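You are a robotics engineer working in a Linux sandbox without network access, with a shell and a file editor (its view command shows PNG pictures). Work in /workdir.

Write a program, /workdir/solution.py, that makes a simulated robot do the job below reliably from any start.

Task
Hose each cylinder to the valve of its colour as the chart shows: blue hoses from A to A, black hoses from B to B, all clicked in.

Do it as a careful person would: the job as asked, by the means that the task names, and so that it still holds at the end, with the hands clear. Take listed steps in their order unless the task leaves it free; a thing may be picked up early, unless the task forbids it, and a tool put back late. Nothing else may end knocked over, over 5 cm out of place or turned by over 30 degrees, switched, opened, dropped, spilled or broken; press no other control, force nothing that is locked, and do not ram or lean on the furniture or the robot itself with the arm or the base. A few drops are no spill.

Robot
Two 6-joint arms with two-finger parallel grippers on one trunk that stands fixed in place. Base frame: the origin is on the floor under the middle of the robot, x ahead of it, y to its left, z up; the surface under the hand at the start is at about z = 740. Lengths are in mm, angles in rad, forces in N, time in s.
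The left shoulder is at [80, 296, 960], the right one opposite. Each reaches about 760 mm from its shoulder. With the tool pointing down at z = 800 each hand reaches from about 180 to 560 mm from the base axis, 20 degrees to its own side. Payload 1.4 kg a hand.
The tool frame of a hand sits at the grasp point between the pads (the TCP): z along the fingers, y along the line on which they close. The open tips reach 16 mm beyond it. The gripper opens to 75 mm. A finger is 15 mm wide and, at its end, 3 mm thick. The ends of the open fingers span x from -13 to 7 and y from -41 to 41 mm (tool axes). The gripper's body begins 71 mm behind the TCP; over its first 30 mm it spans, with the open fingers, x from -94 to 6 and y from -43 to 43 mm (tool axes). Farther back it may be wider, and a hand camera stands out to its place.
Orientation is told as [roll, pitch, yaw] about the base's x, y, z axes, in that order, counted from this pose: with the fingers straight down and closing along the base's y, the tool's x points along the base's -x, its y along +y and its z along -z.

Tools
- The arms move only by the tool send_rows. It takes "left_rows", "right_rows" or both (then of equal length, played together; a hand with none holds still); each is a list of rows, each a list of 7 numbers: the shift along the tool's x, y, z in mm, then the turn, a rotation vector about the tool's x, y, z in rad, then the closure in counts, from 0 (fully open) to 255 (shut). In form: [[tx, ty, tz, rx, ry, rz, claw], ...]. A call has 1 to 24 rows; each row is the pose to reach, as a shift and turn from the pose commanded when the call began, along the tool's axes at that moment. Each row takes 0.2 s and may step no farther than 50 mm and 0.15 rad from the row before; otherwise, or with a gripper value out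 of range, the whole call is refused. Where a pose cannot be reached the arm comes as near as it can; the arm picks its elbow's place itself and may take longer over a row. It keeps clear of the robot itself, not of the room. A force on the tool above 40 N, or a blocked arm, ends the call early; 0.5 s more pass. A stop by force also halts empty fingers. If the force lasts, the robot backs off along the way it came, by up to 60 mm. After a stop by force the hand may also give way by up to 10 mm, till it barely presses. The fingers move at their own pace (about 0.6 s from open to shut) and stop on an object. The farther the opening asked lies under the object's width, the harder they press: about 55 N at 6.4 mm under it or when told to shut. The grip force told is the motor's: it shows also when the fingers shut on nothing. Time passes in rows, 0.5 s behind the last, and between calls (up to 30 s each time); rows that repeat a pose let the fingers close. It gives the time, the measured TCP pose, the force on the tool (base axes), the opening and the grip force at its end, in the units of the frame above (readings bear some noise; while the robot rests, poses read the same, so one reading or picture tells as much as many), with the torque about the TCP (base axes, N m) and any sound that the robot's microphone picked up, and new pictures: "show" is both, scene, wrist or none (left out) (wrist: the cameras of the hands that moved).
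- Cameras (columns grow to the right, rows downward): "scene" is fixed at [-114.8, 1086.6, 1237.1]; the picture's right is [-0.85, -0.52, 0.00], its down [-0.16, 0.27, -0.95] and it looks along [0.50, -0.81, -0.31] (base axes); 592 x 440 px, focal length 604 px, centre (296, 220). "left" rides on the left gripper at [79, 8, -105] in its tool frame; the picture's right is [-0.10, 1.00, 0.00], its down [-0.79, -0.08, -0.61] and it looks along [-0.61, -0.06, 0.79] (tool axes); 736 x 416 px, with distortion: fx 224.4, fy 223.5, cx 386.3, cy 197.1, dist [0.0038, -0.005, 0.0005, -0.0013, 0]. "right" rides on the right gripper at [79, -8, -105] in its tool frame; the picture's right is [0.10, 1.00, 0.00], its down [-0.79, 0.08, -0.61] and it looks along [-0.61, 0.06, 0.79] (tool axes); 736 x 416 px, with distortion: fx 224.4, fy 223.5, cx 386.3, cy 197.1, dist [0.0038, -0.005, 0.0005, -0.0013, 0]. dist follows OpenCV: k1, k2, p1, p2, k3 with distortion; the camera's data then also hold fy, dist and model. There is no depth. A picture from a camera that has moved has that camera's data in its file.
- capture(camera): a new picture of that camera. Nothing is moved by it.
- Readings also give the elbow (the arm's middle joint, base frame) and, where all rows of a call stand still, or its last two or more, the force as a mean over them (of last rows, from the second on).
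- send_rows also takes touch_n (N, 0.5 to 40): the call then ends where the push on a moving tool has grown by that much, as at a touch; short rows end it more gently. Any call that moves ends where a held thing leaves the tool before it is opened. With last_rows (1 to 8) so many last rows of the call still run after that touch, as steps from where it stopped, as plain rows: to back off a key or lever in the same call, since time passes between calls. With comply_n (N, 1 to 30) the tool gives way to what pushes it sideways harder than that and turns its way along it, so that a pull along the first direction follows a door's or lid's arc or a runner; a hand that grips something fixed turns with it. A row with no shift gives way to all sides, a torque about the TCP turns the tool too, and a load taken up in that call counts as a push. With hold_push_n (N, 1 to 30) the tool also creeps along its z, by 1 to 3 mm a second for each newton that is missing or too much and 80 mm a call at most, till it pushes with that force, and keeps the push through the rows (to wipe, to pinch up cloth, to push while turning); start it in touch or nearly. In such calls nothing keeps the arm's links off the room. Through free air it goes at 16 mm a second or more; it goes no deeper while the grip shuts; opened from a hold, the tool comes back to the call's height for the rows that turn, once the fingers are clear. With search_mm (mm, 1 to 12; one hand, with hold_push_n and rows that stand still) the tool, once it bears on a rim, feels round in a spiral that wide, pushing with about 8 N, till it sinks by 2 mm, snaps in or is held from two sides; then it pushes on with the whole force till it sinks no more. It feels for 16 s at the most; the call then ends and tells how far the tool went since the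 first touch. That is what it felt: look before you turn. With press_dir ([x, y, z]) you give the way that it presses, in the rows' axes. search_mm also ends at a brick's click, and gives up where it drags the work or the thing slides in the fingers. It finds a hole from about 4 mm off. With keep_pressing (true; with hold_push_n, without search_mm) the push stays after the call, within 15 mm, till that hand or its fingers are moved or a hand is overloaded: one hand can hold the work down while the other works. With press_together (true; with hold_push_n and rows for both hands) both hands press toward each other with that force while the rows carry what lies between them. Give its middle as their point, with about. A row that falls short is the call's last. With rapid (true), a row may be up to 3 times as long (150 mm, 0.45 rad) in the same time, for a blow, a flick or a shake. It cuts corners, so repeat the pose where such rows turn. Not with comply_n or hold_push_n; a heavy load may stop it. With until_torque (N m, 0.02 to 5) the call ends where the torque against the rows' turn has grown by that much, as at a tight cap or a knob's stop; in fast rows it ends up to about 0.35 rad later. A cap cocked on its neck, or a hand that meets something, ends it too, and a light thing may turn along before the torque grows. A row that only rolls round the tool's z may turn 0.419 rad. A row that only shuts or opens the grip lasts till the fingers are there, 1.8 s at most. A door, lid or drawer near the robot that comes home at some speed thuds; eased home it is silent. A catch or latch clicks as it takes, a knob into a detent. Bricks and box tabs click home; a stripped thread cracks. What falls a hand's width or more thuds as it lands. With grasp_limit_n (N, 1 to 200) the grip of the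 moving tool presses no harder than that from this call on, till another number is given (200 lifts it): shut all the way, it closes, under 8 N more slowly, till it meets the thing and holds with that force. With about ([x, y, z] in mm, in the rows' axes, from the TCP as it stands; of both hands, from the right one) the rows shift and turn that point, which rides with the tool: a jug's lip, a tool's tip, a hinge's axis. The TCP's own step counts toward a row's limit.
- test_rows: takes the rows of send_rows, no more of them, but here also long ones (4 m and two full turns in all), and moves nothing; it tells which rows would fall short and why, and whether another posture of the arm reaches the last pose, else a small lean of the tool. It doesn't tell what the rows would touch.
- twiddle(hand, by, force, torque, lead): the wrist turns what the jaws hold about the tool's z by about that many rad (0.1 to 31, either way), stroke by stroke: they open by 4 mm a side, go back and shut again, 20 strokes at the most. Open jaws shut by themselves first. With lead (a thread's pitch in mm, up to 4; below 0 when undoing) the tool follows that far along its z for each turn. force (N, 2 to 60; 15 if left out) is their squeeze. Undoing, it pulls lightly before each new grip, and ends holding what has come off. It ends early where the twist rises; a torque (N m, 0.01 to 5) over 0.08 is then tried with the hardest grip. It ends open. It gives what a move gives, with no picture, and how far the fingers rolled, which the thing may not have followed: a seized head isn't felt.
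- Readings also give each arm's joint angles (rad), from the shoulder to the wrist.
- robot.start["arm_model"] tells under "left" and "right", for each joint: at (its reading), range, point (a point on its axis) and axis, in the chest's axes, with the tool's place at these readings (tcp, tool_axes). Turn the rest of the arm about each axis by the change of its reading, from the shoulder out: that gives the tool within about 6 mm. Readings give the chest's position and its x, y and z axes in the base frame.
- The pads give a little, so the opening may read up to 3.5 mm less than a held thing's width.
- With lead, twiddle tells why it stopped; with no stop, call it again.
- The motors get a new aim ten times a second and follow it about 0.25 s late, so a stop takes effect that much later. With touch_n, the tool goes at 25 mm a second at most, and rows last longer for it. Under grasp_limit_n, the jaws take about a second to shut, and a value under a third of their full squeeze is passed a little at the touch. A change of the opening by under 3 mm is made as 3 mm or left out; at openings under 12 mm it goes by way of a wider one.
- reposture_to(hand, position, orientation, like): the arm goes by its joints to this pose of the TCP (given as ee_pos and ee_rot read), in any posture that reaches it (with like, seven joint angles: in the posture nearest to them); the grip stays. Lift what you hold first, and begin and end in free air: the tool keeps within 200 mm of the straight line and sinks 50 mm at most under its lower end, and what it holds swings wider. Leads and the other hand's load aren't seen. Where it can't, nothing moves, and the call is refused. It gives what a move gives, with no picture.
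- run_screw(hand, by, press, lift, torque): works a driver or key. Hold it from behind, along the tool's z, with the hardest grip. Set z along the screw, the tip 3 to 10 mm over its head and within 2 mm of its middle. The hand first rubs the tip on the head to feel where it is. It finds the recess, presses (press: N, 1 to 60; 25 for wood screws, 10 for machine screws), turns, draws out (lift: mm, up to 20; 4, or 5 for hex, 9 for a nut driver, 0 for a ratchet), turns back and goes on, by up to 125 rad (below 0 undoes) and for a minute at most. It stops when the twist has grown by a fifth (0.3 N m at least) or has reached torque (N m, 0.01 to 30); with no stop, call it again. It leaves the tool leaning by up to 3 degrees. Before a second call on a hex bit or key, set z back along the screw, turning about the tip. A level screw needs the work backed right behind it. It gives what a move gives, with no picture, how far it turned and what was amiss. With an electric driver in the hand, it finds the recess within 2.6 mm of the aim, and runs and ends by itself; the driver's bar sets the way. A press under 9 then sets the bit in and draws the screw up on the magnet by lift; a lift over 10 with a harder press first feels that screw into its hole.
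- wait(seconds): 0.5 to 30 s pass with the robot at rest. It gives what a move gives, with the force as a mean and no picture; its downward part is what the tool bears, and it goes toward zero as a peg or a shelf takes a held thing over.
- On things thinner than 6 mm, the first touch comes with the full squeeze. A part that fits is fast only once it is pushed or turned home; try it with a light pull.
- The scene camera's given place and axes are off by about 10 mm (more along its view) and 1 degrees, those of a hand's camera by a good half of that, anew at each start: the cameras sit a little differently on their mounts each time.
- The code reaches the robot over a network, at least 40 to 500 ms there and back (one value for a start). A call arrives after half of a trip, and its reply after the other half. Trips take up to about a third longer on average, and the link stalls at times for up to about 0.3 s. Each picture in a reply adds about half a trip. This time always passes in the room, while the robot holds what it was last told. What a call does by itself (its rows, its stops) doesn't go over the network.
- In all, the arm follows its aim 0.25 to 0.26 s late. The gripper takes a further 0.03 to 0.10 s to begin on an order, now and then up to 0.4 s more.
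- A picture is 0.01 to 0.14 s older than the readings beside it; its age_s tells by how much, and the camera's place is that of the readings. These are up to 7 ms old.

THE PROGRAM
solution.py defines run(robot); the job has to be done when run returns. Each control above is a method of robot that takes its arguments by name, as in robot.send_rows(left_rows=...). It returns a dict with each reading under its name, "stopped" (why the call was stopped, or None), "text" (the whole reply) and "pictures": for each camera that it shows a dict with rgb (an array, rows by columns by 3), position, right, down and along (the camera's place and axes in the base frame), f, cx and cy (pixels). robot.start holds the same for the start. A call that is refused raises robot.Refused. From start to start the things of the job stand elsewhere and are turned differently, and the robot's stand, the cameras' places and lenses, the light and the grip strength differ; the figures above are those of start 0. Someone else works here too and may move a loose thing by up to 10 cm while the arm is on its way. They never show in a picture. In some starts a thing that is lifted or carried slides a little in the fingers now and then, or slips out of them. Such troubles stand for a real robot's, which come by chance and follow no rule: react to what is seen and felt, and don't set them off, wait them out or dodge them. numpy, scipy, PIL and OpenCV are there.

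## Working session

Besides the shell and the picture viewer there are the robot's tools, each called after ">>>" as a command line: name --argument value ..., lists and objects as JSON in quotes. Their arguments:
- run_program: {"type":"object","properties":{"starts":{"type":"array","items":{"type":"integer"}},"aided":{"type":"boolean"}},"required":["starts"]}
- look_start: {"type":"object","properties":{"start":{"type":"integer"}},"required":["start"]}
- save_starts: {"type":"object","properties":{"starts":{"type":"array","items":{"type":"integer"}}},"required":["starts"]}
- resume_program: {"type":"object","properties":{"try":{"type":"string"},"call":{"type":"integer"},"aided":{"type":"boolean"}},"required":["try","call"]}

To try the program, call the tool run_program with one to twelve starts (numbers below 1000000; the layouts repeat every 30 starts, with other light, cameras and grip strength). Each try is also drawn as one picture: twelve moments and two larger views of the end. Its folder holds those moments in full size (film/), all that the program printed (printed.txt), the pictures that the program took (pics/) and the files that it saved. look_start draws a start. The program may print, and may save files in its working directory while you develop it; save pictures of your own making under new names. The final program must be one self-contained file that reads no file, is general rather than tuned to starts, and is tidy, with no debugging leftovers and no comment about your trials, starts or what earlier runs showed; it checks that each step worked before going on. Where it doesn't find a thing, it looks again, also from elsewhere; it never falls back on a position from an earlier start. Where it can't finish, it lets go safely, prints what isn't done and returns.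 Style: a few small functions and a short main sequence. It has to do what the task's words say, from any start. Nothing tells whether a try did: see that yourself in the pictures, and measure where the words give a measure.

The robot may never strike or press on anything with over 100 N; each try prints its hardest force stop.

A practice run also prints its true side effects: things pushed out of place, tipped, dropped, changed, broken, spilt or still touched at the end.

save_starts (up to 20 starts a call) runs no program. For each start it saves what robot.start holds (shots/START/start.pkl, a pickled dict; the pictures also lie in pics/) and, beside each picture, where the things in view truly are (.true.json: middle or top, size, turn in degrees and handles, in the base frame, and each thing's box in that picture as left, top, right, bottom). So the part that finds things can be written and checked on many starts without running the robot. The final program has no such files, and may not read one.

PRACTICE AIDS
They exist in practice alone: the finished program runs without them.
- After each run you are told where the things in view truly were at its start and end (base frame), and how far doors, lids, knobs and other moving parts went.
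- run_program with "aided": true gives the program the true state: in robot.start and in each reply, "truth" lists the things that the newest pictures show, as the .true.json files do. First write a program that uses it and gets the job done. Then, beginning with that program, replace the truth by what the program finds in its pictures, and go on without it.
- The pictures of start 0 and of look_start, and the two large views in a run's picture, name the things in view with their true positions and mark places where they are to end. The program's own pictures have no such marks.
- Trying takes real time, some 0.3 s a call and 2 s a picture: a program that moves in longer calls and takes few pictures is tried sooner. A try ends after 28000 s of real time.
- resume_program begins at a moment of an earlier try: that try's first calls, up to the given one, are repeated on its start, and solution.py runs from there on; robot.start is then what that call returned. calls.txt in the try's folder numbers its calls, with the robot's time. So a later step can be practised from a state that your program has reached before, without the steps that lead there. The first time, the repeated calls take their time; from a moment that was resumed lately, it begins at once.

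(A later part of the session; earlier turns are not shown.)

```bash
cd /workdir/dev; ls -la; cat build.sh; cat a_geom.py; cat b_kin.py
```

```text
total 1312
drwxr-xr-x 2 agent agent   4096 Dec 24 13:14 .
drwxr-xr-x 9 agent agent   4096 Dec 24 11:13 ..
-rw-r--r-- 1 agent agent   4593 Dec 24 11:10 a_geom.py
-rw-r--r-- 1 agent agent   1735 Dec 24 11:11 b_kin.py
-rw-r--r-- 1 agent agent   4826 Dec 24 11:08 base.py
-rwxr-xr-x 1 agent agent    115 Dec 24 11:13 build.sh
-rw-r--r-- 1 agent agent   5808 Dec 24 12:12 c_arm.py
-rw-r--r-- 1 agent agent   1425 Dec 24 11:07 cam.py
-rw-r--r-- 1 agent agent 598061 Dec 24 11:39 coll.pkl
-rw-r--r-- 1 agent agent   8112 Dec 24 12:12 d_plate.py
-rw-r--r-- 1 agent agent    664 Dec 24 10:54 e1.py
-rw-r--r-- 1 agent agent   1019 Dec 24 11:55 e10.py
-rw-r--r-- 1 agent agent    986 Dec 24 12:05 e11.py
-rw-r--r-- 1 agent agent   3106 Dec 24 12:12 e12.py
-rw-r--r-- 1 agent agent    882 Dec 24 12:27 e13.py
-rw-r--r-- 1 agent agent   1311 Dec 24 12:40 e14.py
-rw-r--r-- 1 agent agent   1618 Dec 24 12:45 e15.py
-rw-r--r-- 1 agent agent   1559 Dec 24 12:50 e16.py
-rw-r--r-- 1 agent agent   1710 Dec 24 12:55 e17.py
-rw-r--r-- 1 agent agent   2068 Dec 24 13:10 e18.py
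-rw-r--r-- 1 agent agent   1113 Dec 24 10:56 e2.py
-rw-r--r-- 1 agent agent   1217 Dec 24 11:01 e3.py
-rw-r--r-- 1 agent agent    941 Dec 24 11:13 e4.py
-rw-r--r-- 1 agent agent    757 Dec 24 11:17 e5.py
-rw-r--r-- 1 agent agent   1915 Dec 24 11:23 e6.py
-rw-r--r-- 1 agent agent   4233 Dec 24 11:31 e7.py
-rw-r--r-- 1 agent agent   1047 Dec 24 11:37 e8.py
-rw-r--r-- 1 agent agent   2822 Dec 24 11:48 e9.py
-rw-r--r-- 1 agent agent   3938 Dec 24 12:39 e_plugs.py
-rw-r--r-- 1 agent agent   1509 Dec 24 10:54 model.py
-rw-r--r-- 1 agent agent 500184 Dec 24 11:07 obs.pkl
-rw-r--r-- 1 agent agent   1181 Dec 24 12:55 restore.py
-rw-r--r-- 1 agent agent   3111 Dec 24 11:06 ring0.py
-rw-r--r-- 1 agent agent    769 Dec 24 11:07 t1.py
-rw-r--r-- 1 agent agent    738 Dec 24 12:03 t10.py
-rw-r--r-- 1 agent agent    628 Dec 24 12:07 t11.py
-rw-r--r-- 1 agent agent    849 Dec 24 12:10 t12.py
-rw-r--r-- 1 agent agent   1662 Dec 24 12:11 t13.py
-rw-r--r-- 1 agent agent    550 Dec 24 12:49 t14.py
-rw-r--r-- 1 agent agent    977 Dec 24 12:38 t15.py
-rw-r--r-- 1 agent agent    903 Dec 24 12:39 t16.py
-rw-r--r-- 1 agent agent    825 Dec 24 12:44 t17.py
-rw-r--r-- 1 agent agent   2368 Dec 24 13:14 t18.py
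-rw-r--r-- 1 agent agent   1271 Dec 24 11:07 t2.py
-rw-r--r-- 1 agent agent   2222 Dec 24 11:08 t3.py
-rw-r--r-- 1 agent agent    899 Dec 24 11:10 t4.py
-rw-r--r-- 1 agent agent   2132 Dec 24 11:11 t5.py
-rw-r--r-- 1 agent agent    749 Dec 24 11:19 t6.py
-rw-r--r-- 1 agent agent   1260 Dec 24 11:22 t7.py
-rw-r--r-- 1 agent agent   1953 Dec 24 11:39 t8.py
-rw-r--r-- 1 agent agent   1380 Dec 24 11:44 t9.py
-rw-r--r-- 1 agent agent   1015 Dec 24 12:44 view.py
-rw-r--r-- 1 agent agent   1824 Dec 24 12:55 x_help.py
-rw-r--r-- 1 agent agent   1932 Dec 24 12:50 x_state.py
-rw-r--r-- 1 agent agent   1680 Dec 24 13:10 z_dev.py
#!/bin/sh
cd /workdir/dev; cat "$@" model.py z_dev.py > ../solution.py; python3 -m py_compile ../solution.py; date
import cv2
import numpy as np
from scipy.spatial.transform import Rotation

UP = np.array([0.0, 0.0, 1.0])
DOWN = np.diag([-1.0, 1.0, -1.0, 1.0])


# ---------------------------------------------------------------- geometry

def unit(v):
    v = np.asarray(v, float)
    return v / np.maximum(np.linalg.norm(v, axis=-1, keepdims=True), 1e-9)


def norm(v):
    return np.linalg.norm(v, axis=-1)


def wrap(angle):
    return (angle + np.pi) % (2 * np.pi) - np.pi


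def pose(R=np.eye(3), p=(0, 0, 0)):
    """Homogeneous transform(s) from rotation matrices and positions."""
    R, p = np.asarray(R, float), np.asarray(p, float)
    T = np.zeros(np.broadcast_shapes(R.shape[:-2], p.shape[:-1]) + (4, 4))
    T[..., :3, :3], T[..., :3, 3], T[..., 3, 3] = R, p, 1
    return T


def shift(*p):
    return pose(p=p if len(p) == 3 else p[0])


def turn(axis, angle):
    """Rotation(s) about the x, y or z axis (0, 1, 2)."""
    angle = np.asarray(angle, float)
    T = pose(p=np.zeros(angle.shape + (3,)))
    i, j = (axis + 1) % 3, (axis + 2) % 3
    T[..., i, i] = T[..., j, j] = np.cos(angle)
    T[..., j, i], T[..., i, j] = np.sin(angle), -np.sin(angle)
    return T


def twist(v):
    """Transform from a shift v[:3] and a rotation vector v[3:]."""
    return pose(cv2.Rodrigues(np.array(v[3:6], float))[0], v[:3])


def untwist(T):
    return np.r_[T[:3, 3], Rotation.from_matrix(T[:3, :3]).as_rotvec()]


def inv(T):
    return np.linalg.inv(T)


def apply(T, points):
    return np.asarray(points, float) @ np.swapaxes(T[..., :3, :3], -1, -2) + (
        T[..., None, :3, 3] if T.ndim > 2 else T[:3, 3])


def aim(p, yaw=0.0, lean=0.0):
    """Tool at p, its camera behind it as seen along yaw, the fingers leaning forward by lean."""
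    return shift(p) @ turn(2, yaw) @ turn(1, -np.asarray(lean)) @ DOWN


def between(A, B, step=40.0, angle=0.12):
    """Poses on the straight way from A (left out) to B."""
    d = untwist(inv(A) @ B)
    n = int(max(norm(d[:3]) / step, norm(d[3:]) / angle)) + 1
    return [A @ twist(d * k / n) for k in range(1, n + 1)]


def fit(residual, x, rounds=6, soft=2.0, eps=1e-4):
    """Robust Gauss-Newton; the residuals are in standard deviations."""
    x = np.array(x, float)
    for _ in range(rounds):
        r = residual(x)
        J = np.stack([(residual(x + eps * e) - r) / eps for e in np.eye(len(x))], 1)
        w = np.ones(len(r))
        for _ in range(4):
            d = np.linalg.lstsq(J * w[:, None], -r * w, rcond=None)[0]
            w = (1 + ((r + J @ d) / soft) ** 2) ** -0.5
        x += d
        if np.abs(J @ d).max() < 0.02:
            break
    return x


class View:
    """A picture and the pose T of its camera."""

    def __init__(self, picture, T):
        self.rgb, self.T = picture["rgb"].astype(np.float32), T
        self.K = np.array([[picture["f"], 0, picture["cx"] - 0.5],
                           [0, picture.get("fy", picture["f"]), picture["cy"] - 0.5], [0, 0, 1]])
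        self.dist = np.array(picture.get("dist", np.zeros(5)), float)
        self.size = np.array(self.rgb.shape[1::-1])

    def pixel(self, c):
        """Pixels of points given in the camera's axes."""
        x, y = np.moveaxis(c[..., :2] / np.maximum(c[..., 2:], 1e-3), -1, 0)
        r2 = np.minimum(x * x + y * y, 5.0)
        k1, k2, p1, p2, k3 = self.dist
        g = 1 + r2 * (k1 + r2 * (k2 + r2 * k3))
        u = x * g + 2 * p1 * x * y + p2 * (r2 + 2 * x * x)
        v = y * g + 2 * p2 * x * y + p1 * (r2 + 2 * y * y)
        return np.stack([u, v], -1) * np.diag(self.K)[:2] + self.K[:2, 2]

    def project(self, points, T=None):
        return self.pixel(apply(inv(self.T if T is None else T), points))

    def inside(self, px, rim=0):
        return ((px >= rim) & (px <= self.size - 1 - rim)).all(-1)

    def rays(self, px):
        n = cv2.undistortPoints(np.array(px, float).reshape(-1, 1, 2), self.K, self.dist)[:, 0]
        return unit(np.c_[n, np.ones(len(n))] @ self.T[:3, :3].T)

    def hit(self, px, z):
        d = self.rays(px)
        return self.T[:3, 3] + d * (z - self.T[2, 3]) / d[:, 2:]

    def sample(self, points, image=None):
        return sample(self.rgb if image is None else image, self.project(points))


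def sample(image, px):
    """Bilinear values of an image at an array of pixels; zero outside it."""
    flat = np.clip(px, -9, 9999).reshape(-1, 2).astype(np.float32)
    grid = np.resize(flat, (-(-len(flat) // 1024), 1024, 2))
    out = cv2.remap(image, grid, None, cv2.INTER_LINEAR).reshape((-1,) + image.shape[2:])
    return out[:len(flat)].reshape(px.shape[:-1] + image.shape[2:])


# ---------------------------------------------------------------- kinematics

SHOULDER_OUT, UPPER_ARM, FOREARM, WRIST = 20.0, 264.0, 252.24, 74.0
FLANGE = shift(-44.0, 0, -166.3) @ DOWN
LIMITS = np.array([[-2.5, 2.5], [-1.53, 2.05], [-1.5, 1.24], [-2.86, 0.2], [-1.53, 1.53], [-2.05, 2.05]])


def frames(base, q):
    """Frames at the shoulder, the elbow, the two wrist joints and the tool."""
    q = np.moveaxis(np.asarray(q, float), -1, 0)
    shoulder = shift(base) @ turn(2, q[0]) @ shift(SHOULDER_OUT, 0, 0) @ turn(1, q[1])
    elbow = shoulder @ shift(0, 0, UPPER_ARM) @ turn(1, q[2])
    wrist = elbow @ shift(FOREARM, 0, 0) @ turn(1, q[3])
    hand = wrist @ shift(0, 0, -WRIST) @ turn(0, q[4]) @ turn(2, q[5])
    return shoulder, elbow, wrist, hand, hand @ FLANGE


def joints(base, T):
    """Joint angles for tool pose(s); out of reach, the elbow comes out straight."""
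    hand = shift(-base) @ T @ inv(FLANGE)
    heading = np.arctan2(hand[..., 1, 3], hand[..., 0, 3])
    M = turn(2, -heading) @ hand
    pitch = np.arctan2(M[..., 0, 2], M[..., 2, 2])
    r = M[..., 0, 3] - SHOULDER_OUT + WRIST * np.sin(pitch)
    z = M[..., 2, 3] + WRIST * np.cos(pitch)
    bend = np.arccos(np.clip((r * r + z * z - UPPER_ARM ** 2 - FOREARM ** 2) / (2 * UPPER_ARM * FOREARM), -1, 1))
    lift = np.arctan2(r, z) - np.arctan2(FOREARM * np.sin(bend), UPPER_ARM + FOREARM * np.cos(bend))
    elbow = bend - np.pi / 2
    return np.stack([heading, lift, elbow, pitch - lift - elbow, -np.arcsin(np.clip(M[..., 1, 2], -1, 1)),
                     np.arctan2(M[..., 1, 0], M[..., 1, 1])], -1)


def slack(q):
    """How far the joint nearest to a limit is from it."""
    return np.minimum(q - LIMITS[:, 0], LIMITS[:, 1] - q).min(-1)
```

```bash
cd /workdir/dev; cat c_arm.py; cat d_plate.py
```

```text
# Balls (x, y, z, radius) that cover an arm: in the frame of the wrist, then in that of the tool.
WRIST_BALLS = np.array([[-130, 0, 55, 48], [-65, 0, 40, 48], [0, 0, 0, 48], [0, 0, -70, 35], [36, 0, -70, 35],
                        [73, 0, -70, 35]])
TOOL_BALLS = np.array([[-44, 0, -166, 35], [-44, 0, -120, 38], [-75, 30, -85, 20], [-75, -30, -85, 20],
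                       [-15, 30, -85, 20], [-15, -30, -85, 20], [-85, 40, -62, 8], [-85, -40, -62, 8],
                       [-20, 0, -35, 26], [0, 0, 0, 14], [45, 0, -122, 10], [90, 0, -116, 18]])
RADII = np.r_[WRIST_BALLS[:, 3], TOOL_BALLS[:, 3]]
PLATFORM = np.array([[-500, -500, 815], [130, 500, 895]])


class Arm:
    """One arm; poses are true ones, as far as the calibration knows them."""

    def __init__(self, robot, side):
        self.robot, self.side, self.other = robot, side, None
        self.sign = 1 if side == "left" else -1
        self.base = np.array(robot.start["arm_model"][side]["point"][0]) * [1, 1, 0] + robot.start["chest position"]
        self.error = np.zeros(12)  # six joint offsets, then the camera's shift and turn on its mount
        self.claw = 0
        self.note(robot.start)
        self.command = self.read
        picture = robot.start["pictures"][side]
        axes = Rotation.from_matrix(np.transpose([picture[k] for k in ("right", "down", "along")]))
        self.mount = inv(self.read) @ pose(axes.as_matrix(), picture["position"])

    def note(self, reply):
        self.reply = reply
        axes = Rotation.from_euler("xyz", reply[self.side + "_ee_rot"]).as_matrix()
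        self.read = pose(axes, reply[self.side + "_ee_pos"]) @ DOWN
        self.q = joints(self.base, self.read)
        self.width = reply[self.side + "_grip_width"]
        self.force = np.array(reply[self.side + "_wrist_force"])

    def tool_at(self, q, error=None):
        error = self.error if error is None else error
        return frames(self.base, q + error[:6])[-1]

    def eye(self, error=None):
        """The camera's pose in the tool frame."""
        return twist((self.error if error is None else error)[6:]) @ self.mount

    @property
    def tool(self):
        return self.tool_at(self.q)

    def joints_for(self, T):
        return joints(self.base, T) - self.error[:6]

    def as_read(self, T):
        return frames(self.base, self.joints_for(T))[-1]

    def heading(self, p):
        return np.arctan2(p[1] - self.base[1], p[0] - self.base[0])

    def balls(self, T):
        wrist = frames(self.base, joints(self.base, T))[2]
        return np.concatenate([apply(wrist, WRIST_BALLS[:, :3]), apply(T, TOOL_BALLS[:, :3])], -2)

    def room(self, T, boxes=(), other=None):
        """Millimetres left at pose(s) T to the other arm, the platform and the boxes; a joint limit counts alike."""
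        mine, theirs = self.balls(T), self.other.balls(self.other.tool if other is None else other)
        gaps = [(norm(mine[..., None, :] - theirs) - RADII).min(-1)]
        gaps += [norm(mine - np.clip(mine, *box)) for box in (PLATFORM, *boxes)]
        return np.minimum((np.min(gaps, 0) - RADII).min(-1), 200 * slack(self.joints_for(T)))

    def view(self):
        view = View(self.robot.capture(camera=self.side)["pictures"][self.side], self.tool @ self.eye())
        view.arm, view.q, view.width = self, self.q, self.width
        return view

    def line(self, *goals, step=40.0, angle=0.12):
        poses = [self.command]
        for T in goals:
            poses += between(poses[-1], self.as_read(T), step, angle)
        return poses[1:] + poses[-1:]

    def move(self, *goals, step=40.0, angle=0.12, **options):
        """Straight moves through the goals."""
        return drive({self: self.line(*goals, step=step, angle=angle)}, **options)

    def swing(self, goal, step=35.0):
        """A move along which all joints turn evenly."""
        a, b = joints(self.base, self.command), self.joints_for(goal)
        fine = frames(self.base, np.linspace(a, b, 400))[-1]
        poses = [fine[0]]
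        for T in fine:
            d = untwist(inv(poses[-1]) @ T)
            if norm(d[:3]) > step or norm(d[3:]) > 0.12:
                poses.append(T)
        return drive({self: poses[1:] + [fine[-1]] * 2})

    def settle(self, goal, within=0.7, tries=4):
        """Takes out what the soft joints leave between the goal and the tool."""
        for _ in range(tries):
            miss = untwist(inv(self.tool) @ goal)
            if norm(miss[:3]) < within and norm(miss[3:]) < 0.02:
                break
            target = self.command @ twist(miss)
            drive({self: between(self.command, target) + [target]})

    def open(self, width):
        self.claw = int(np.clip(round(255 * (1 - width / 75)), 0, 255))
        drive({self: [self.command] * 2})


def drive(plan, **options):
    """Plays each arm's poses (as the readings count them); tells whether the call was stopped."""
    length = max(map(len, plan.values()))
    for start in range(0, length, 24):
        part = {arm: [poses[k * len(poses) // length] for k in range(start, min(start + 24, length))]
                for arm, poses in plan.items()}
        rows = {arm.side + "_rows": [[*map(float, untwist(inv(arm.command) @ T)), arm.claw] for T in poses]
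                for arm, poses in part.items()}
        reply = next(iter(plan)).robot.send_rows(**rows, **options)
        cut = bool(reply["stopped"]) or "out of reach" in reply["text"]
        for arm, poses in part.items():
            arm.note(reply)
            arm.other.note(reply)
            arm.command = arm.read if cut else poses[-1]
        if cut:
            return True
    return False


def make_arms(robot):
    left, right = Arm(robot, "left"), Arm(robot, "right")
    left.other, right.other = right, left
    return left, right


# ---------------------------------------------------------------- the plate and the calibration

# Ports in the plate's frame (x away from the robot, y to its left, z = 0 on the white tops):
# for each of three rows valve A, valve B, cylinder A, cylinder B.
PORTS = np.array([[x, y, 0.0] for x in (-56, 0, 56) for y in (119, 67, -21, -116)])
PORT_IS_A = np.arange(12) % 2 == 0
TABLE_Z, PORT_HEIGHT = 740.0, 38.0


def plane(half, step):
    g = np.arange(-int(half / step), int(half / step) + 1) * step
    return np.stack([*np.meshgrid(g, g, indexing="ij"), np.zeros((len(g), len(g)))], -1)


def ring_response(red, step):
    """Correlation of a top view with a port's ring on its white ground."""
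    r = norm(plane(11.5, step))
    mask = (r <= 11.5).astype(np.float32)
    ring = np.clip((r - 8.5) / max(step, 1.0) + 0.5, 0, 1)
    ring = (ring - ring[r <= 11.5].mean()) * mask

    def smear(image, kernel):
        return cv2.filter2D(image, -1, kernel.astype(np.float32), borderType=cv2.BORDER_REPLICATE)
    spread = smear(red * red, mask) - smear(red, mask) ** 2 / mask.sum()
    return smear(red, ring / np.linalg.norm(ring)) / np.sqrt(np.maximum(spread, 0) + 144 * mask.sum())


def spot_ports(view):
    """Pairs ports with rings of the picture, knowing only that the plate lies crosswise on the table."""
    grid = plane(330, 1.0) + [450, 30, TABLE_Z + PORT_HEIGHT]
    top = view.sample(grid)
    score = ring_response(top[..., 0], 1.0)
    peaks = (score == cv2.dilate(score, np.ones((15, 15)))) & (score > 0.6)
    colour = cv2.blur(top, (11, 11))[peaks]
    found, model = grid[peaks] @ [1, 1j, 0], PORTS @ [1, 1j, 0]
    unlike = PORT_IS_A[:, None] != (colour[:, 2] > 1.5 * colour[:, 0] + 10)
    pairs = np.argwhere(~unlike)
    best, best_gaps = 0, np.full((12, 1), 99)
    for a, i in pairs:
        for b, j in pairs[pairs[:, 0] > a]:
            k = (found[j] - found[i]) / (model[b] - model[a])
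            if 0.8 < abs(k) < 1.25 and abs(np.angle(k)) < 0.7:
                gaps = abs((found[i] + k * (model - model[a]))[:, None] - found) + 99 * unlike
                votes = np.maximum(0, 1 - (gaps.min(1) / 10) ** 2).sum()
                if votes > best:
                    best, best_gaps = votes, gaps
    ports = np.flatnonzero(best_gaps.min(1) < 10)
    return ports, view.project(grid[peaks][best_gaps.argmin(1)[ports]]) if len(ports) else None


def trace_ports(view, T, reach=4.0, step=0.4):
    """Exact pixels of the free ports, sought near where a camera at T (plate frame) would see them."""
    patch, k = plane(11.5 + reach, step), int(reach / step)
    ports, pixels = [], []
    for i, port in enumerate(PORTS):
        px = view.project(patch + port, T)
        if unit(T[:3, 3] - port)[2] < 0.2 or not view.inside(px).all():
            continue
        red = sample(view.rgb[..., 0], px)
        white, n = np.percentile(red, 75), len(patch) // 2
        s = ring_response(np.clip(red, 0.45 * white, white), step)[n - k:n + k + 1, n - k:n + k + 1]
        a, b = np.unravel_index(s.argmax(), s.shape)
        if s[a, b] > 0.8 and 0 < min(a, b) and max(a, b) < 2 * k:
            off = [peak_offset(*s[a - 1:a + 2, b]) + a - k, peak_offset(*s[a, b - 1:b + 2]) + b - k, 0]
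            ports.append(i)
            pixels.append(view.project(port + step * np.array(off), T))
    return np.array(ports, int), np.array(pixels).reshape(-1, 2)


def peak_offset(a, b, c):
    return (c - a) / (2 * (2 * b - a - c) + 1e-9)


def camera_from_ports(view, T, ports, pixels, mm=20.0, rad=0.1):
    """The camera's pose (plate frame) that fits the pixels, within about mm and rad of T."""
    def residual(x):
        return np.r_[(view.project(PORTS[ports], T @ twist(x)) - pixels).ravel() / 0.12, x[:3] / mm, x[3:] / rad]
    return T @ twist(fit(residual, np.zeros(6)))


class Plate:
    def __init__(self, arms):
        self.arms, self.sightings = arms, []
        self.place = np.array([450.0, 30.0, TABLE_Z + PORT_HEIGHT, 0.0])

    @property
    def T(self):
        return shift(self.place[:3]) @ turn(2, self.place[3])

    @property
    def boxes(self):
        """The blocks on the plate, and the chart behind it."""
        return self.place[:3] + np.array([[[-76, -150, -40], [76, 185, 0]], [[165, -240, -40], [400, 240, 260]]])

    def sight(self, view):
        """Finds the plate in a picture and keeps the camera's pose for the calibration."""
        T = inv(self.T) @ view.T
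        known = sum(s[0] is view.arm for s in self.sightings) > 2
        ports, pixels = trace_ports(view, T, 9.0, 0.6) if known else spot_ports(view)
        for _ in range(3):
            if len(ports) < (5 if known else 7) or len(set(ports // 4)) < (2 if known else 3):
                return False
            T = camera_from_ports(view, T, ports, pixels, 200, 0.5)
            ports, pixels = trace_ports(view, T)
        self.sightings.append((view.arm, view.q, T))
        keep('sight',side=view.arm.side,q=view.q,T=T,ports=ports,base=view.arm.base,mount=view.arm.mount)
        return True

    def calibrate(self):
        """Fits the plate's place, the joints' offsets and the cameras' mounts to all sightings."""
        spread = np.r_[0.02, 0.015, 0.02, 0.04, 0.03, 0.05, 4, 4, 4, 0.01, 0.01, 0.01]

        def residual(x):
            out = [[(x[2] - TABLE_Z - PORT_HEIGHT) / 0.5]]
            for arm, error in zip(self.arms, x[4:].reshape(2, 12)):
                out.append(error / spread)
                mine = [s for s in self.sightings if s[0] is arm]
                if mine:
                    seen = shift(x[:3]) @ turn(2, x[3]) @ np.array([s[2] for s in mine])
                    D = inv(seen) @ arm.tool_at(np.array([s[1] for s in mine]), error) @ arm.eye(error)
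                    out += [D[:, :3, 3].ravel() / 0.8, D[:, [2, 0, 1], [1, 2, 0]].ravel() / 0.0035]
            return np.concatenate(out)
        x = fit(residual, np.r_[self.place, self.arms[0].error, self.arms[1].error])
        self.place, self.arms[0].error, self.arms[1].error = x[:4], x[4:16], x[16:]
        if len(self.sightings)>18: dbg('calib',len(self.sightings),x[:4],np.sqrt(np.mean(residual(x)**2)),*[np.r_[np.degrees(a.error[:6]),a.error[6:9],np.degrees(a.error[9:])].round(1) for a in self.arms])


def park(arm):
    arm.swing(aim([240, arm.sign * 440, 970], arm.sign * 0.4))


def learn_plate(arms):
    plate = Plate(arms)
    for arm in arms:
        park(arm)
    for arm in arms:
        s = arm.sign
        for p, yaw, lean in (([370, s * 100, 960], 0, 0), ([400, s * 150, 950], -s * 0.5, 0.1), ([350, s * 40, 940], 0, 0.2)):
            arm.swing(aim(p, yaw, lean))
            if plate.sight(arm.view()):
                plate.calibrate()
                break
        for yaw, lean in ((-1.5, 0.3), (-0.6, 0.45), (0.2, 0.3), (1.0, -0.5), (1.5, -0.6), (-0.9, -0.3), (-1.6, 0.8),
                          (-1.0, 0.9), (-0.5, 0.9), (0, 0.9), (-0.7, 1.1)):
            T = over_plate(arm, plate, s * yaw, lean)
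            if T is not None:
                arm.swing(T)
                ok=plate.sight(arm.view())
                dbg(arm.side,yaw,lean,T[:3,3],ok)
                plate.calibrate()
        park(arm)
    return plate


def over_plate(arm, plate, yaw, lean):
    """A reachable pose of this yaw and lean whose camera has the ports in the open part of its picture."""
    spots = np.stack(np.meshgrid(np.arange(-220, 80, 20), np.arange(-260, 261, 20), [100, 130, 160, 200]), -1)
    T = aim(apply(plate.T, spots.reshape(-1, 3)), yaw, lean)
    eye = inv(plate.T) @ T @ arm.eye()
    c = apply(inv(eye), PORTS)
    seen = (in_the_open(c) & (eye[:, 2:3, 3] > 0.35 * norm(c))).sum(1)
    score = np.where(arm.room(T, plate.boxes) > 30, seen - norm(c).mean(1) / 50, -99)
    return T[score.argmax()] if score.max() > 2 else None


def in_the_open(c):
    """Whether points (camera axes) show in the part of a hand's picture that the gripper leaves free."""
    x, y = c[..., 0] / np.maximum(c[..., 2], 1), c[..., 1] / np.maximum(c[..., 2], 1)
    return (c[..., 2] > 40) & (abs(x) < 1.35) & (y > -0.75) & (y < np.maximum(-0.2, (abs(x) - 0.65) * 0.9))
```

```bash
cd /workdir/dev; cat e_plugs.py; cat x_help.py; cat z_dev.py; cat model.py; cat e18.py; cat e14.py
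```

```text
# ---------------------------------------------------------------- plugs that lie on the table

# A plug's frame: origin at the shoulder between nipple and hexagon, x toward the nipple's tip.
NIPPLE, HEXAGON, COLLAR = 10.0, 20.0, 8.0
LYING_Z = TABLE_Z + 6.5


def ramp(x, low, high):
    return np.clip((x - low) / (high - low), 0, 1).astype(np.float32)


def table_maps(top, step):
    """How much each spot of a top view looks like metal, like blue hose, like black hose and like the mat."""
    seen = top.sum(-1) > 0
    log = np.log(top + 6)
    tint = log - log[..., 1:2]
    green = seen & (tint[..., 0] < -0.15) & (tint[..., 2] < 0.02) & (tint[..., 0] > -0.9)
    if green.sum() < 500:
        return None
    tint = cv2.GaussianBlur(tint - np.median(tint[green], 0).astype(np.float32), (0, 0), 0.7 / step)
    mat = seen * (1 - ramp(norm(tint), 0.08, 0.22))
    level = cv2.GaussianBlur(mat * log[..., 1], (0, 0), 9 / step) / (cv2.GaussianBlur(mat, (0, 0), 9 / step) + 1e-4)
    bright = log[..., 1] - level
    blue = ramp(tint[..., 2] - tint[..., 0], 0.25, 0.7)
    metal = ramp(bright + tint[..., 0], 0.12, 0.45) * (1 - blue)
    black = ramp(np.maximum(tint[..., 0], 0) * 0.6 - bright, 0.12, 0.45) * (1 - blue) * (1 - metal) * seen
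    return dict(metal=metal, blue=blue, black=black, mat=mat)


def box(x, y, back, front, half, soft):
    return ramp(x - back, -soft, soft) * ramp(front - x, -soft, soft) * ramp(half - abs(y), -soft, soft)


def plug_parts(x, y, soft):
    """Masks of the hexagon, the nipple, the collar with the hose's end, and the ground beside them."""
    rear = -HEXAGON - COLLAR
    hexagon, nipple = box(x, y, -HEXAGON, 0, 6.5, soft), box(x, y, 0, NIPPLE, 2.5, soft)
    hose = box(x, y, rear, -HEXAGON, 5, soft) + box(x, y, rear - 18, rear, 2.8, soft)
    beside = box(x, y, -HEXAGON, 3, 14, soft) - box(x, y, -HEXAGON, 3, 9.5, soft)
    beside += box(x, y, rear - 18, rear - 2, 11, soft) - box(x, y, rear - 18, rear - 2, 6.5, soft)
    return hexagon, nipple, hose, beside


def lying_plugs(view, colour, centre, half=200, least=0.45):
    """Plugs on the table around centre, the likeliest first: rows of x, y, heading and score."""
    grid = plane(half, 1.0) + [*centre[:2], LYING_Z]
    maps = table_maps(view.sample(grid), 1.0)
    if maps is None:
        return []
    patch, headings, scores = plane(48, 1.0), np.arange(48) * np.pi / 24, []
    for heading in headings:
        hexagon, nipple, hose, beside = plug_parts(*np.moveaxis(apply(turn(2, -heading), patch), -1, 0)[:2], 1.0)

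        def mean(image, mask):
            return cv2.filter2D(image, -1, mask / mask.sum(), borderType=cv2.BORDER_CONSTANT)
        metal = mean(maps["metal"], hexagon + nipple) - 0.7 * mean(maps["metal"], beside + hose)
        tube = mean(maps[colour], hose) - 0.7 * mean(maps[colour], beside + hexagon)
        scores.append(np.sqrt(np.maximum(metal, 0) * np.maximum(tube, 0)))
    score, which = np.max(scores, 0), np.argmax(scores, 0)
    peaks = (score == cv2.dilate(score, np.ones((15, 15)))) & (score > least)
    found = np.c_[grid[peaks][:, :2], wrap(headings[which[peaks]]), score[peaks]]
    return found[np.argsort(-found[:, 3])]


def refine_lying(view, colour, plug):
    """A lying plug's x, y and heading to a fraction of a pixel."""
    patch = plane(56, 0.5)
    frame = shift(*plug[:2], LYING_Z) @ turn(2, plug[2])
    maps = table_maps(view.sample(apply(frame, patch)), 0.5)
    near = (abs(patch[..., 1]) < 13) & (patch[..., 0] < 14) & (patch[..., 0] > -44)
    points, metal, tube = patch[near], maps["metal"][near], maps[colour][near]

    def residual(v):
        hexagon, nipple, hose, _ = plug_parts(*apply(turn(2, -v[2] / 20) @ shift(-v[0], -v[1], 0), points).T[:2], 1.5)
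        return np.r_[hexagon + nipple - metal, hose - tube].astype(float)
    v = fit(residual, np.zeros(3), 8, eps=0.05)
    return np.r_[apply(frame, [v[0], v[1], 0])[:2], wrap(plug[2] + v[2] / 20)]


def state(plate):
    return dict(place=plate.place.copy(),err=[a.error.copy() for a in plate.arms],mount=[a.mount for a in plate.arms],q=[a.q for a in plate.arms],w=[a.width for a in plate.arms],cmd=[a.command for a in plate.arms])
def things(robot,name): return [t for t in robot.truth if t['name']==name]
def tell(robot,col):
    dbg('   T',*[(t['centre'],t.get('yaw'),t.get('tilt')) for t in robot.truth if t['name']==col+' hose plug' and t['centre'][2]>750])
def look(plate,arm,col,tag=''):
    keep('look',st=state(plate),side=arm.side,what=tag); v=arm.view(); dbg('look',tag,arm.side,arm.tool[:3,3].round(1),arm.width); tell(arm.robot,col); return v
def nearest(robot,col,p):
    return min((np.array(t['centre']) for t in things(robot,col+' hose plug')),key=lambda c:norm(c-p))
STIFF=np.array([80,80,80,10,10,10.])*1000
def pressed(arm,T,F,tip=(0,0,0)):
    q=arm.joints_for(T); P=lambda q:apply(arm.tool_at(q),tip)
    J=np.array([(P(q+1e-4*e)-P(q))/1e-4 for e in np.eye(6)])
    return frames(arm.base,q+J@F/STIFF)[-1]
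def observer(arm,plate,p,azs,els=(0.0,),ds=(90,110,130,160)):
    C=[]
    for az in azs:
      for el in els:
        for d in ds:
          e=p+d*np.array([-np.cos(az)*np.cos(el),-np.sin(az)*np.cos(el),np.sin(el)])
          for yaw in az+np.arange(-1.5,1.6,0.15):
            for lean in np.arange(-0.3,1.5,0.15):
                C.append((*e,yaw,lean,d,az,el))
    C=np.array(C); T=aim(np.zeros(3),C[:,3],C[:,4]); T[:,:3,3]=C[:,:3]-(T@arm.eye())[:,:3,3]
    c=apply(inv(T@arm.eye()),p[None])[:,0]
    ok=in_the_open(c)&in_the_open(c+[15,15,0])&in_the_open(c+[-15,15,0])&in_the_open(c+[0,-15,0]); T,C=T[ok],C[ok]
    r=arm.room(T,list(plate.boxes)+[np.array([[0,-900,0],[900,900,740]])])
    s=np.minimum(r,25)*3-C[:,5]/3
    dbg('obs',C[s.argmax()],r[s.argmax()])
    return T[s.argmax()]


import pickle, time, traceback
np.set_printoptions(precision=3, suppress=True, linewidth=220)
LOG=[]; NOTES=[]; REC=[None]
def dbg(*a):
    r=REC[0]
    NOTES.append(('[%d %.0fs] '%(r.n,r.t) if r else '')+' '.join(str(round(x,2)) if isinstance(x,float) else str(x) for x in a))
def keep(tag,**k): LOG.append(dict(tag=tag,n=REC[0].n if REC[0] else 0,**k))
class Rec:
    def __init__(s,robot):
        s.r=robot; s.n=0; s.t=0; s.start=dict(robot.start); s.Refused=robot.Refused; s.truth=s.start.get('truth')
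        s.start.setdefault('arm_model',MODEL)
        LOG.append(s.slim(s.start,'start',{}))
    def slim(s,r,name,kw):
        d={k:v for k,v in r.items()}; d['call']=name; d['n']=s.n; d['kw']=kw
        if 'pictures' in d: d['pictures']={c:{**p,'rgb':cv2.imencode('.png',p['rgb'])[1]} for c,p in d['pictures'].items()}
        return d
    def __getattr__(s,name):
        def f(**kw):
            r=getattr(s.r,name)(**kw); s.n+=1; s.t=r.get('t',s.t)
            if r.get('truth'): s.truth=r['truth']
            LOG.append(s.slim(r,name,kw))
            extra=[l for l in r['text'].split('\n') if not l.startswith(('left_','right_','chest','t:','stops so far','left joints','right joints'))]
            if extra and name!='capture': dbg('  >>',' | '.join(extra)[:300])
            return r
        return f
_run=run
def run(robot):
    REC[0]=Rec(robot); t0=time.process_time()
    try: _run(REC[0])
    except Exception: NOTES.append(traceback.format_exc()); print(traceback.format_exc()[-300:])
    finally:
        NOTES.append('cpu %.0f'%(time.process_time()-t0))
        pickle.dump(LOG,open('log.pkl','wb')); open('notes.txt','w').write('\n'.join(NOTES)+'\n')
MODEL={'left': {'at': [-0.68434, 0.07941, 0.0, 1.57272, 1.47568, 1.58458, -0.68138], 'range': [[-2.58309, 3.01942], [-1.53589, 2.05949], [0.0, 0.0], [0.03491, 3.05433], [-1.53589, 1.53589], [0.03491, 3.10669], [-2.05949, 2.05949]], 'point': [[60.0, 300.0, -40.9], [75.5, 312.6, 0.0], [75.5, 312.6, 0.0], [91.8, 325.9, 263.2], [284.7, 483.3, 303.0], [316.1, 509.0, 229.6], [285.6, 484.7, 193.7]], 'axis': [[0.0, 0.0, -1.0], [-0.6322, 0.7748, 0.0], [0.0, 0.0, 0.0], [-0.6322, 0.7748, 0.0], [-0.6322, 0.7748, 0.0], [0.7748, 0.6321, 0.0137], [-0.0019, -0.0193, 0.9998]], 'slides': [False, False, False, False, False, False, False], 'tcp':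 [241.8, 487.1, 62.7], 'tool_axes': [[-1.0, -0.0031, -0.002], [-0.0032, 0.9998, 0.0193], [0.0019, 0.0193, -0.9998]]}, 'right': {'at': [-0.47909, 0.10786, 0.0, 1.82212, 1.21161, 1.58441, -0.47944], 'range': [[-2.58309, 3.01942], [-1.53589, 2.05949], [0.0, 0.0], [0.03491, 3.05433], [-1.53589, 1.53589], [0.03491, 3.10669], [-2.05949, 2.05949]], 'point': [[60.0, -300.0, -40.9], [77.8, -309.2, 0.0], [77.8, -309.2, 0.0], [103.0, -322.3, 262.5], [325.2, -437.7, 232.5], [360.3, -456.0, 158.6], [325.0, -438.2, 123.3]], 'axis': [[0.0, 0.0, 1.0], [0.4609, 0.8874, 0.0], [0.0, 0.0, 0.0], [0.4609, 0.8874, 0.0], [0.4609, 0.8874, 0.0], [-0.8874, 0.4609, -0.0001], [-0.0062, -0.0122, -0.9999]], 'slides': [False, False, False, False, False, False, False], 'tcp': [280.2, -439.8, -7.5], 'tool_axes': [[-1.0, -0.0003, 0.0062], [-0.0004, 0.9999, -0.0122], [-0.0062, -0.0122, -0.9999]]}}
def run(robot):
    plate=restore(robot); L,R=plate.arms
    p=apply(plate.T,PORTS[4]); yaw=-1.0; Y=shift(p)@turn(2,yaw)
    tip=np.array([19,0,24.]); grip=np.array([0,0,12.7])
    def say(tag,pic=True):
        s=''
        if pic:
            keep('look',st=state(plate),what=tag,side='left'); L.view()
            t=min(things(robot,'blue hose plug'),key=lambda t:norm(np.array(t['centre'])-L.tool[:3,3])); s='truth %s tilt %s'%(t['centre'],t['tilt'])
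        dbg(tag,'grip',apply(inv(Y)@L.tool,grip).round(1),'F',(L.force@Y[:3,:3]).round(1),L.width,L.reply['left_grasp_force'],'lean %.1f'%np.degrees(np.arccos(-L.tool[2,2])),s)
    def at(x,y,z,lean,pt=grip): return Y@aim([x,y,z],0,np.radians(lean))@shift(-pt)
    def qof(T,F=(0,0,0)): return joints(L.base,pressed(L,T,Y[:3,:3]@np.array(F,float),grip))
    L.command=pressed(L,at(0,0,0,45,tip),[0,0,-8],tip); last=[joints(L.base,L.command)]
    def play(Q,**k): drive({L:list(frames(L.base,np.array(Q))[-1])},**k); last[0]=Q[-1]
    def go(q,n=6,**k): play(list(np.linspace(last[0],q,n+1)[1:])+[q],**k)
    def dither(q,n=10,a=0.010,b=0.002):
        play([q+(-1)**k*A for k,A in enumerate(np.linspace(a,b,n))]+[q])
    def qt(z,lean,F): return joints(L.base,pressed(L,at(-1,0,z,lean,tip),Y[:3,:3]@np.array(F,float),tip))
    def seq(items,tag):
        play([qt(-5,l,[0,0,-f]) for l,f in items]); r=L.reply; say(tag)
        if r['stopped']: last[0]=joints(L.base,L.command)
        return 'heard' in r['text']
    for lean,top in((50,30),(53,26),(55,26),(56.5,26),(58,26),(60,26)):
        go(qt(-3,lean,[0,0,-8]),5); dither(last[0],6)
        if seq([(lean,f) for f in np.r_[np.linspace(10,top,7),np.linspace(top,8,5)[1:]]],'pulse %d'%top): break
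    T=L.tool
    def qT(T,F): return joints(L.base,pressed(L,T,np.array(F,float),tip))
    go(qT(T,[0,0,0]),8); say('zero'); T=L.tool
    for f in(5,10,14):
        go(qT(T,[0,0,f]),4); say('pull %d'%f)
    go(qT(T,[0,0,0]),6); say('zero')
    L.open(26); say('open'); L.move(L.tool@shift(15,0,-60),step=15); say('away'); robot.capture(camera='scene'); R.view()
AL=np.radians(60)
def run(robot):
    plate=restore(robot); L,R=plate.arms
    def say(tag):
        keep('look',st=state(plate),what=tag,side='left'); L.view()
        t=min(things(robot,'blue hose plug'),key=lambda t:norm(np.array(t['centre'])-L.tool[:3,3]))
        dbg(tag,L.tool[:3,3].round(1),'intool',apply(inv(L.tool),np.array(t['centre'])+[-6.6,6,0]).round(1),'tilt',t['tilt'],'F',L.force,L.width,L.reply['left_grasp_force'],'lean',np.degrees(np.arccos(-L.tool[2,2])))
    def side(az):
        R.swing(observer(R,plate,L.tool[:3,3],az)); keep('look',st=state(plate),what='side',side='right'); R.view()
    f=np.array([273.5,195,-1.69]); 
    def G(f): return shift(*f[:2],LYING_Z)@turn(2,f[2])@shift(-13,0,0)@aim([0,0,0],np.pi,AL-np.pi/2)@shift(0,0,-9)
    A=G(f); A=shift(*(f[:2]-(A@L.eye())[:2,3])*0.8,30)@A
    L.swing(shift(0,0,60)@A); L.move(A); keep('look',st=state(plate),what='close',side='left'); v=L.view()
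    F=lying_plugs(v,'blue',f,60); f=refine_lying(v,'blue',F[0]); dbg(F,f)
    T=G(f); L.move(shift(0,0,25)@T); L.settle(shift(0,0,25)@T); L.move(T,step=8); L.settle(T,0.7,2); say('at')
    L.open(0); say('held')
    L.move(shift(0,0,250)@T,step=25)
    L.swing(aim([320,80,960],0,0.5),step=20); L.move(aim([320,80,880],0,0.5)); say('up'); side([1.57])
    keep('end',st=state(plate))
```

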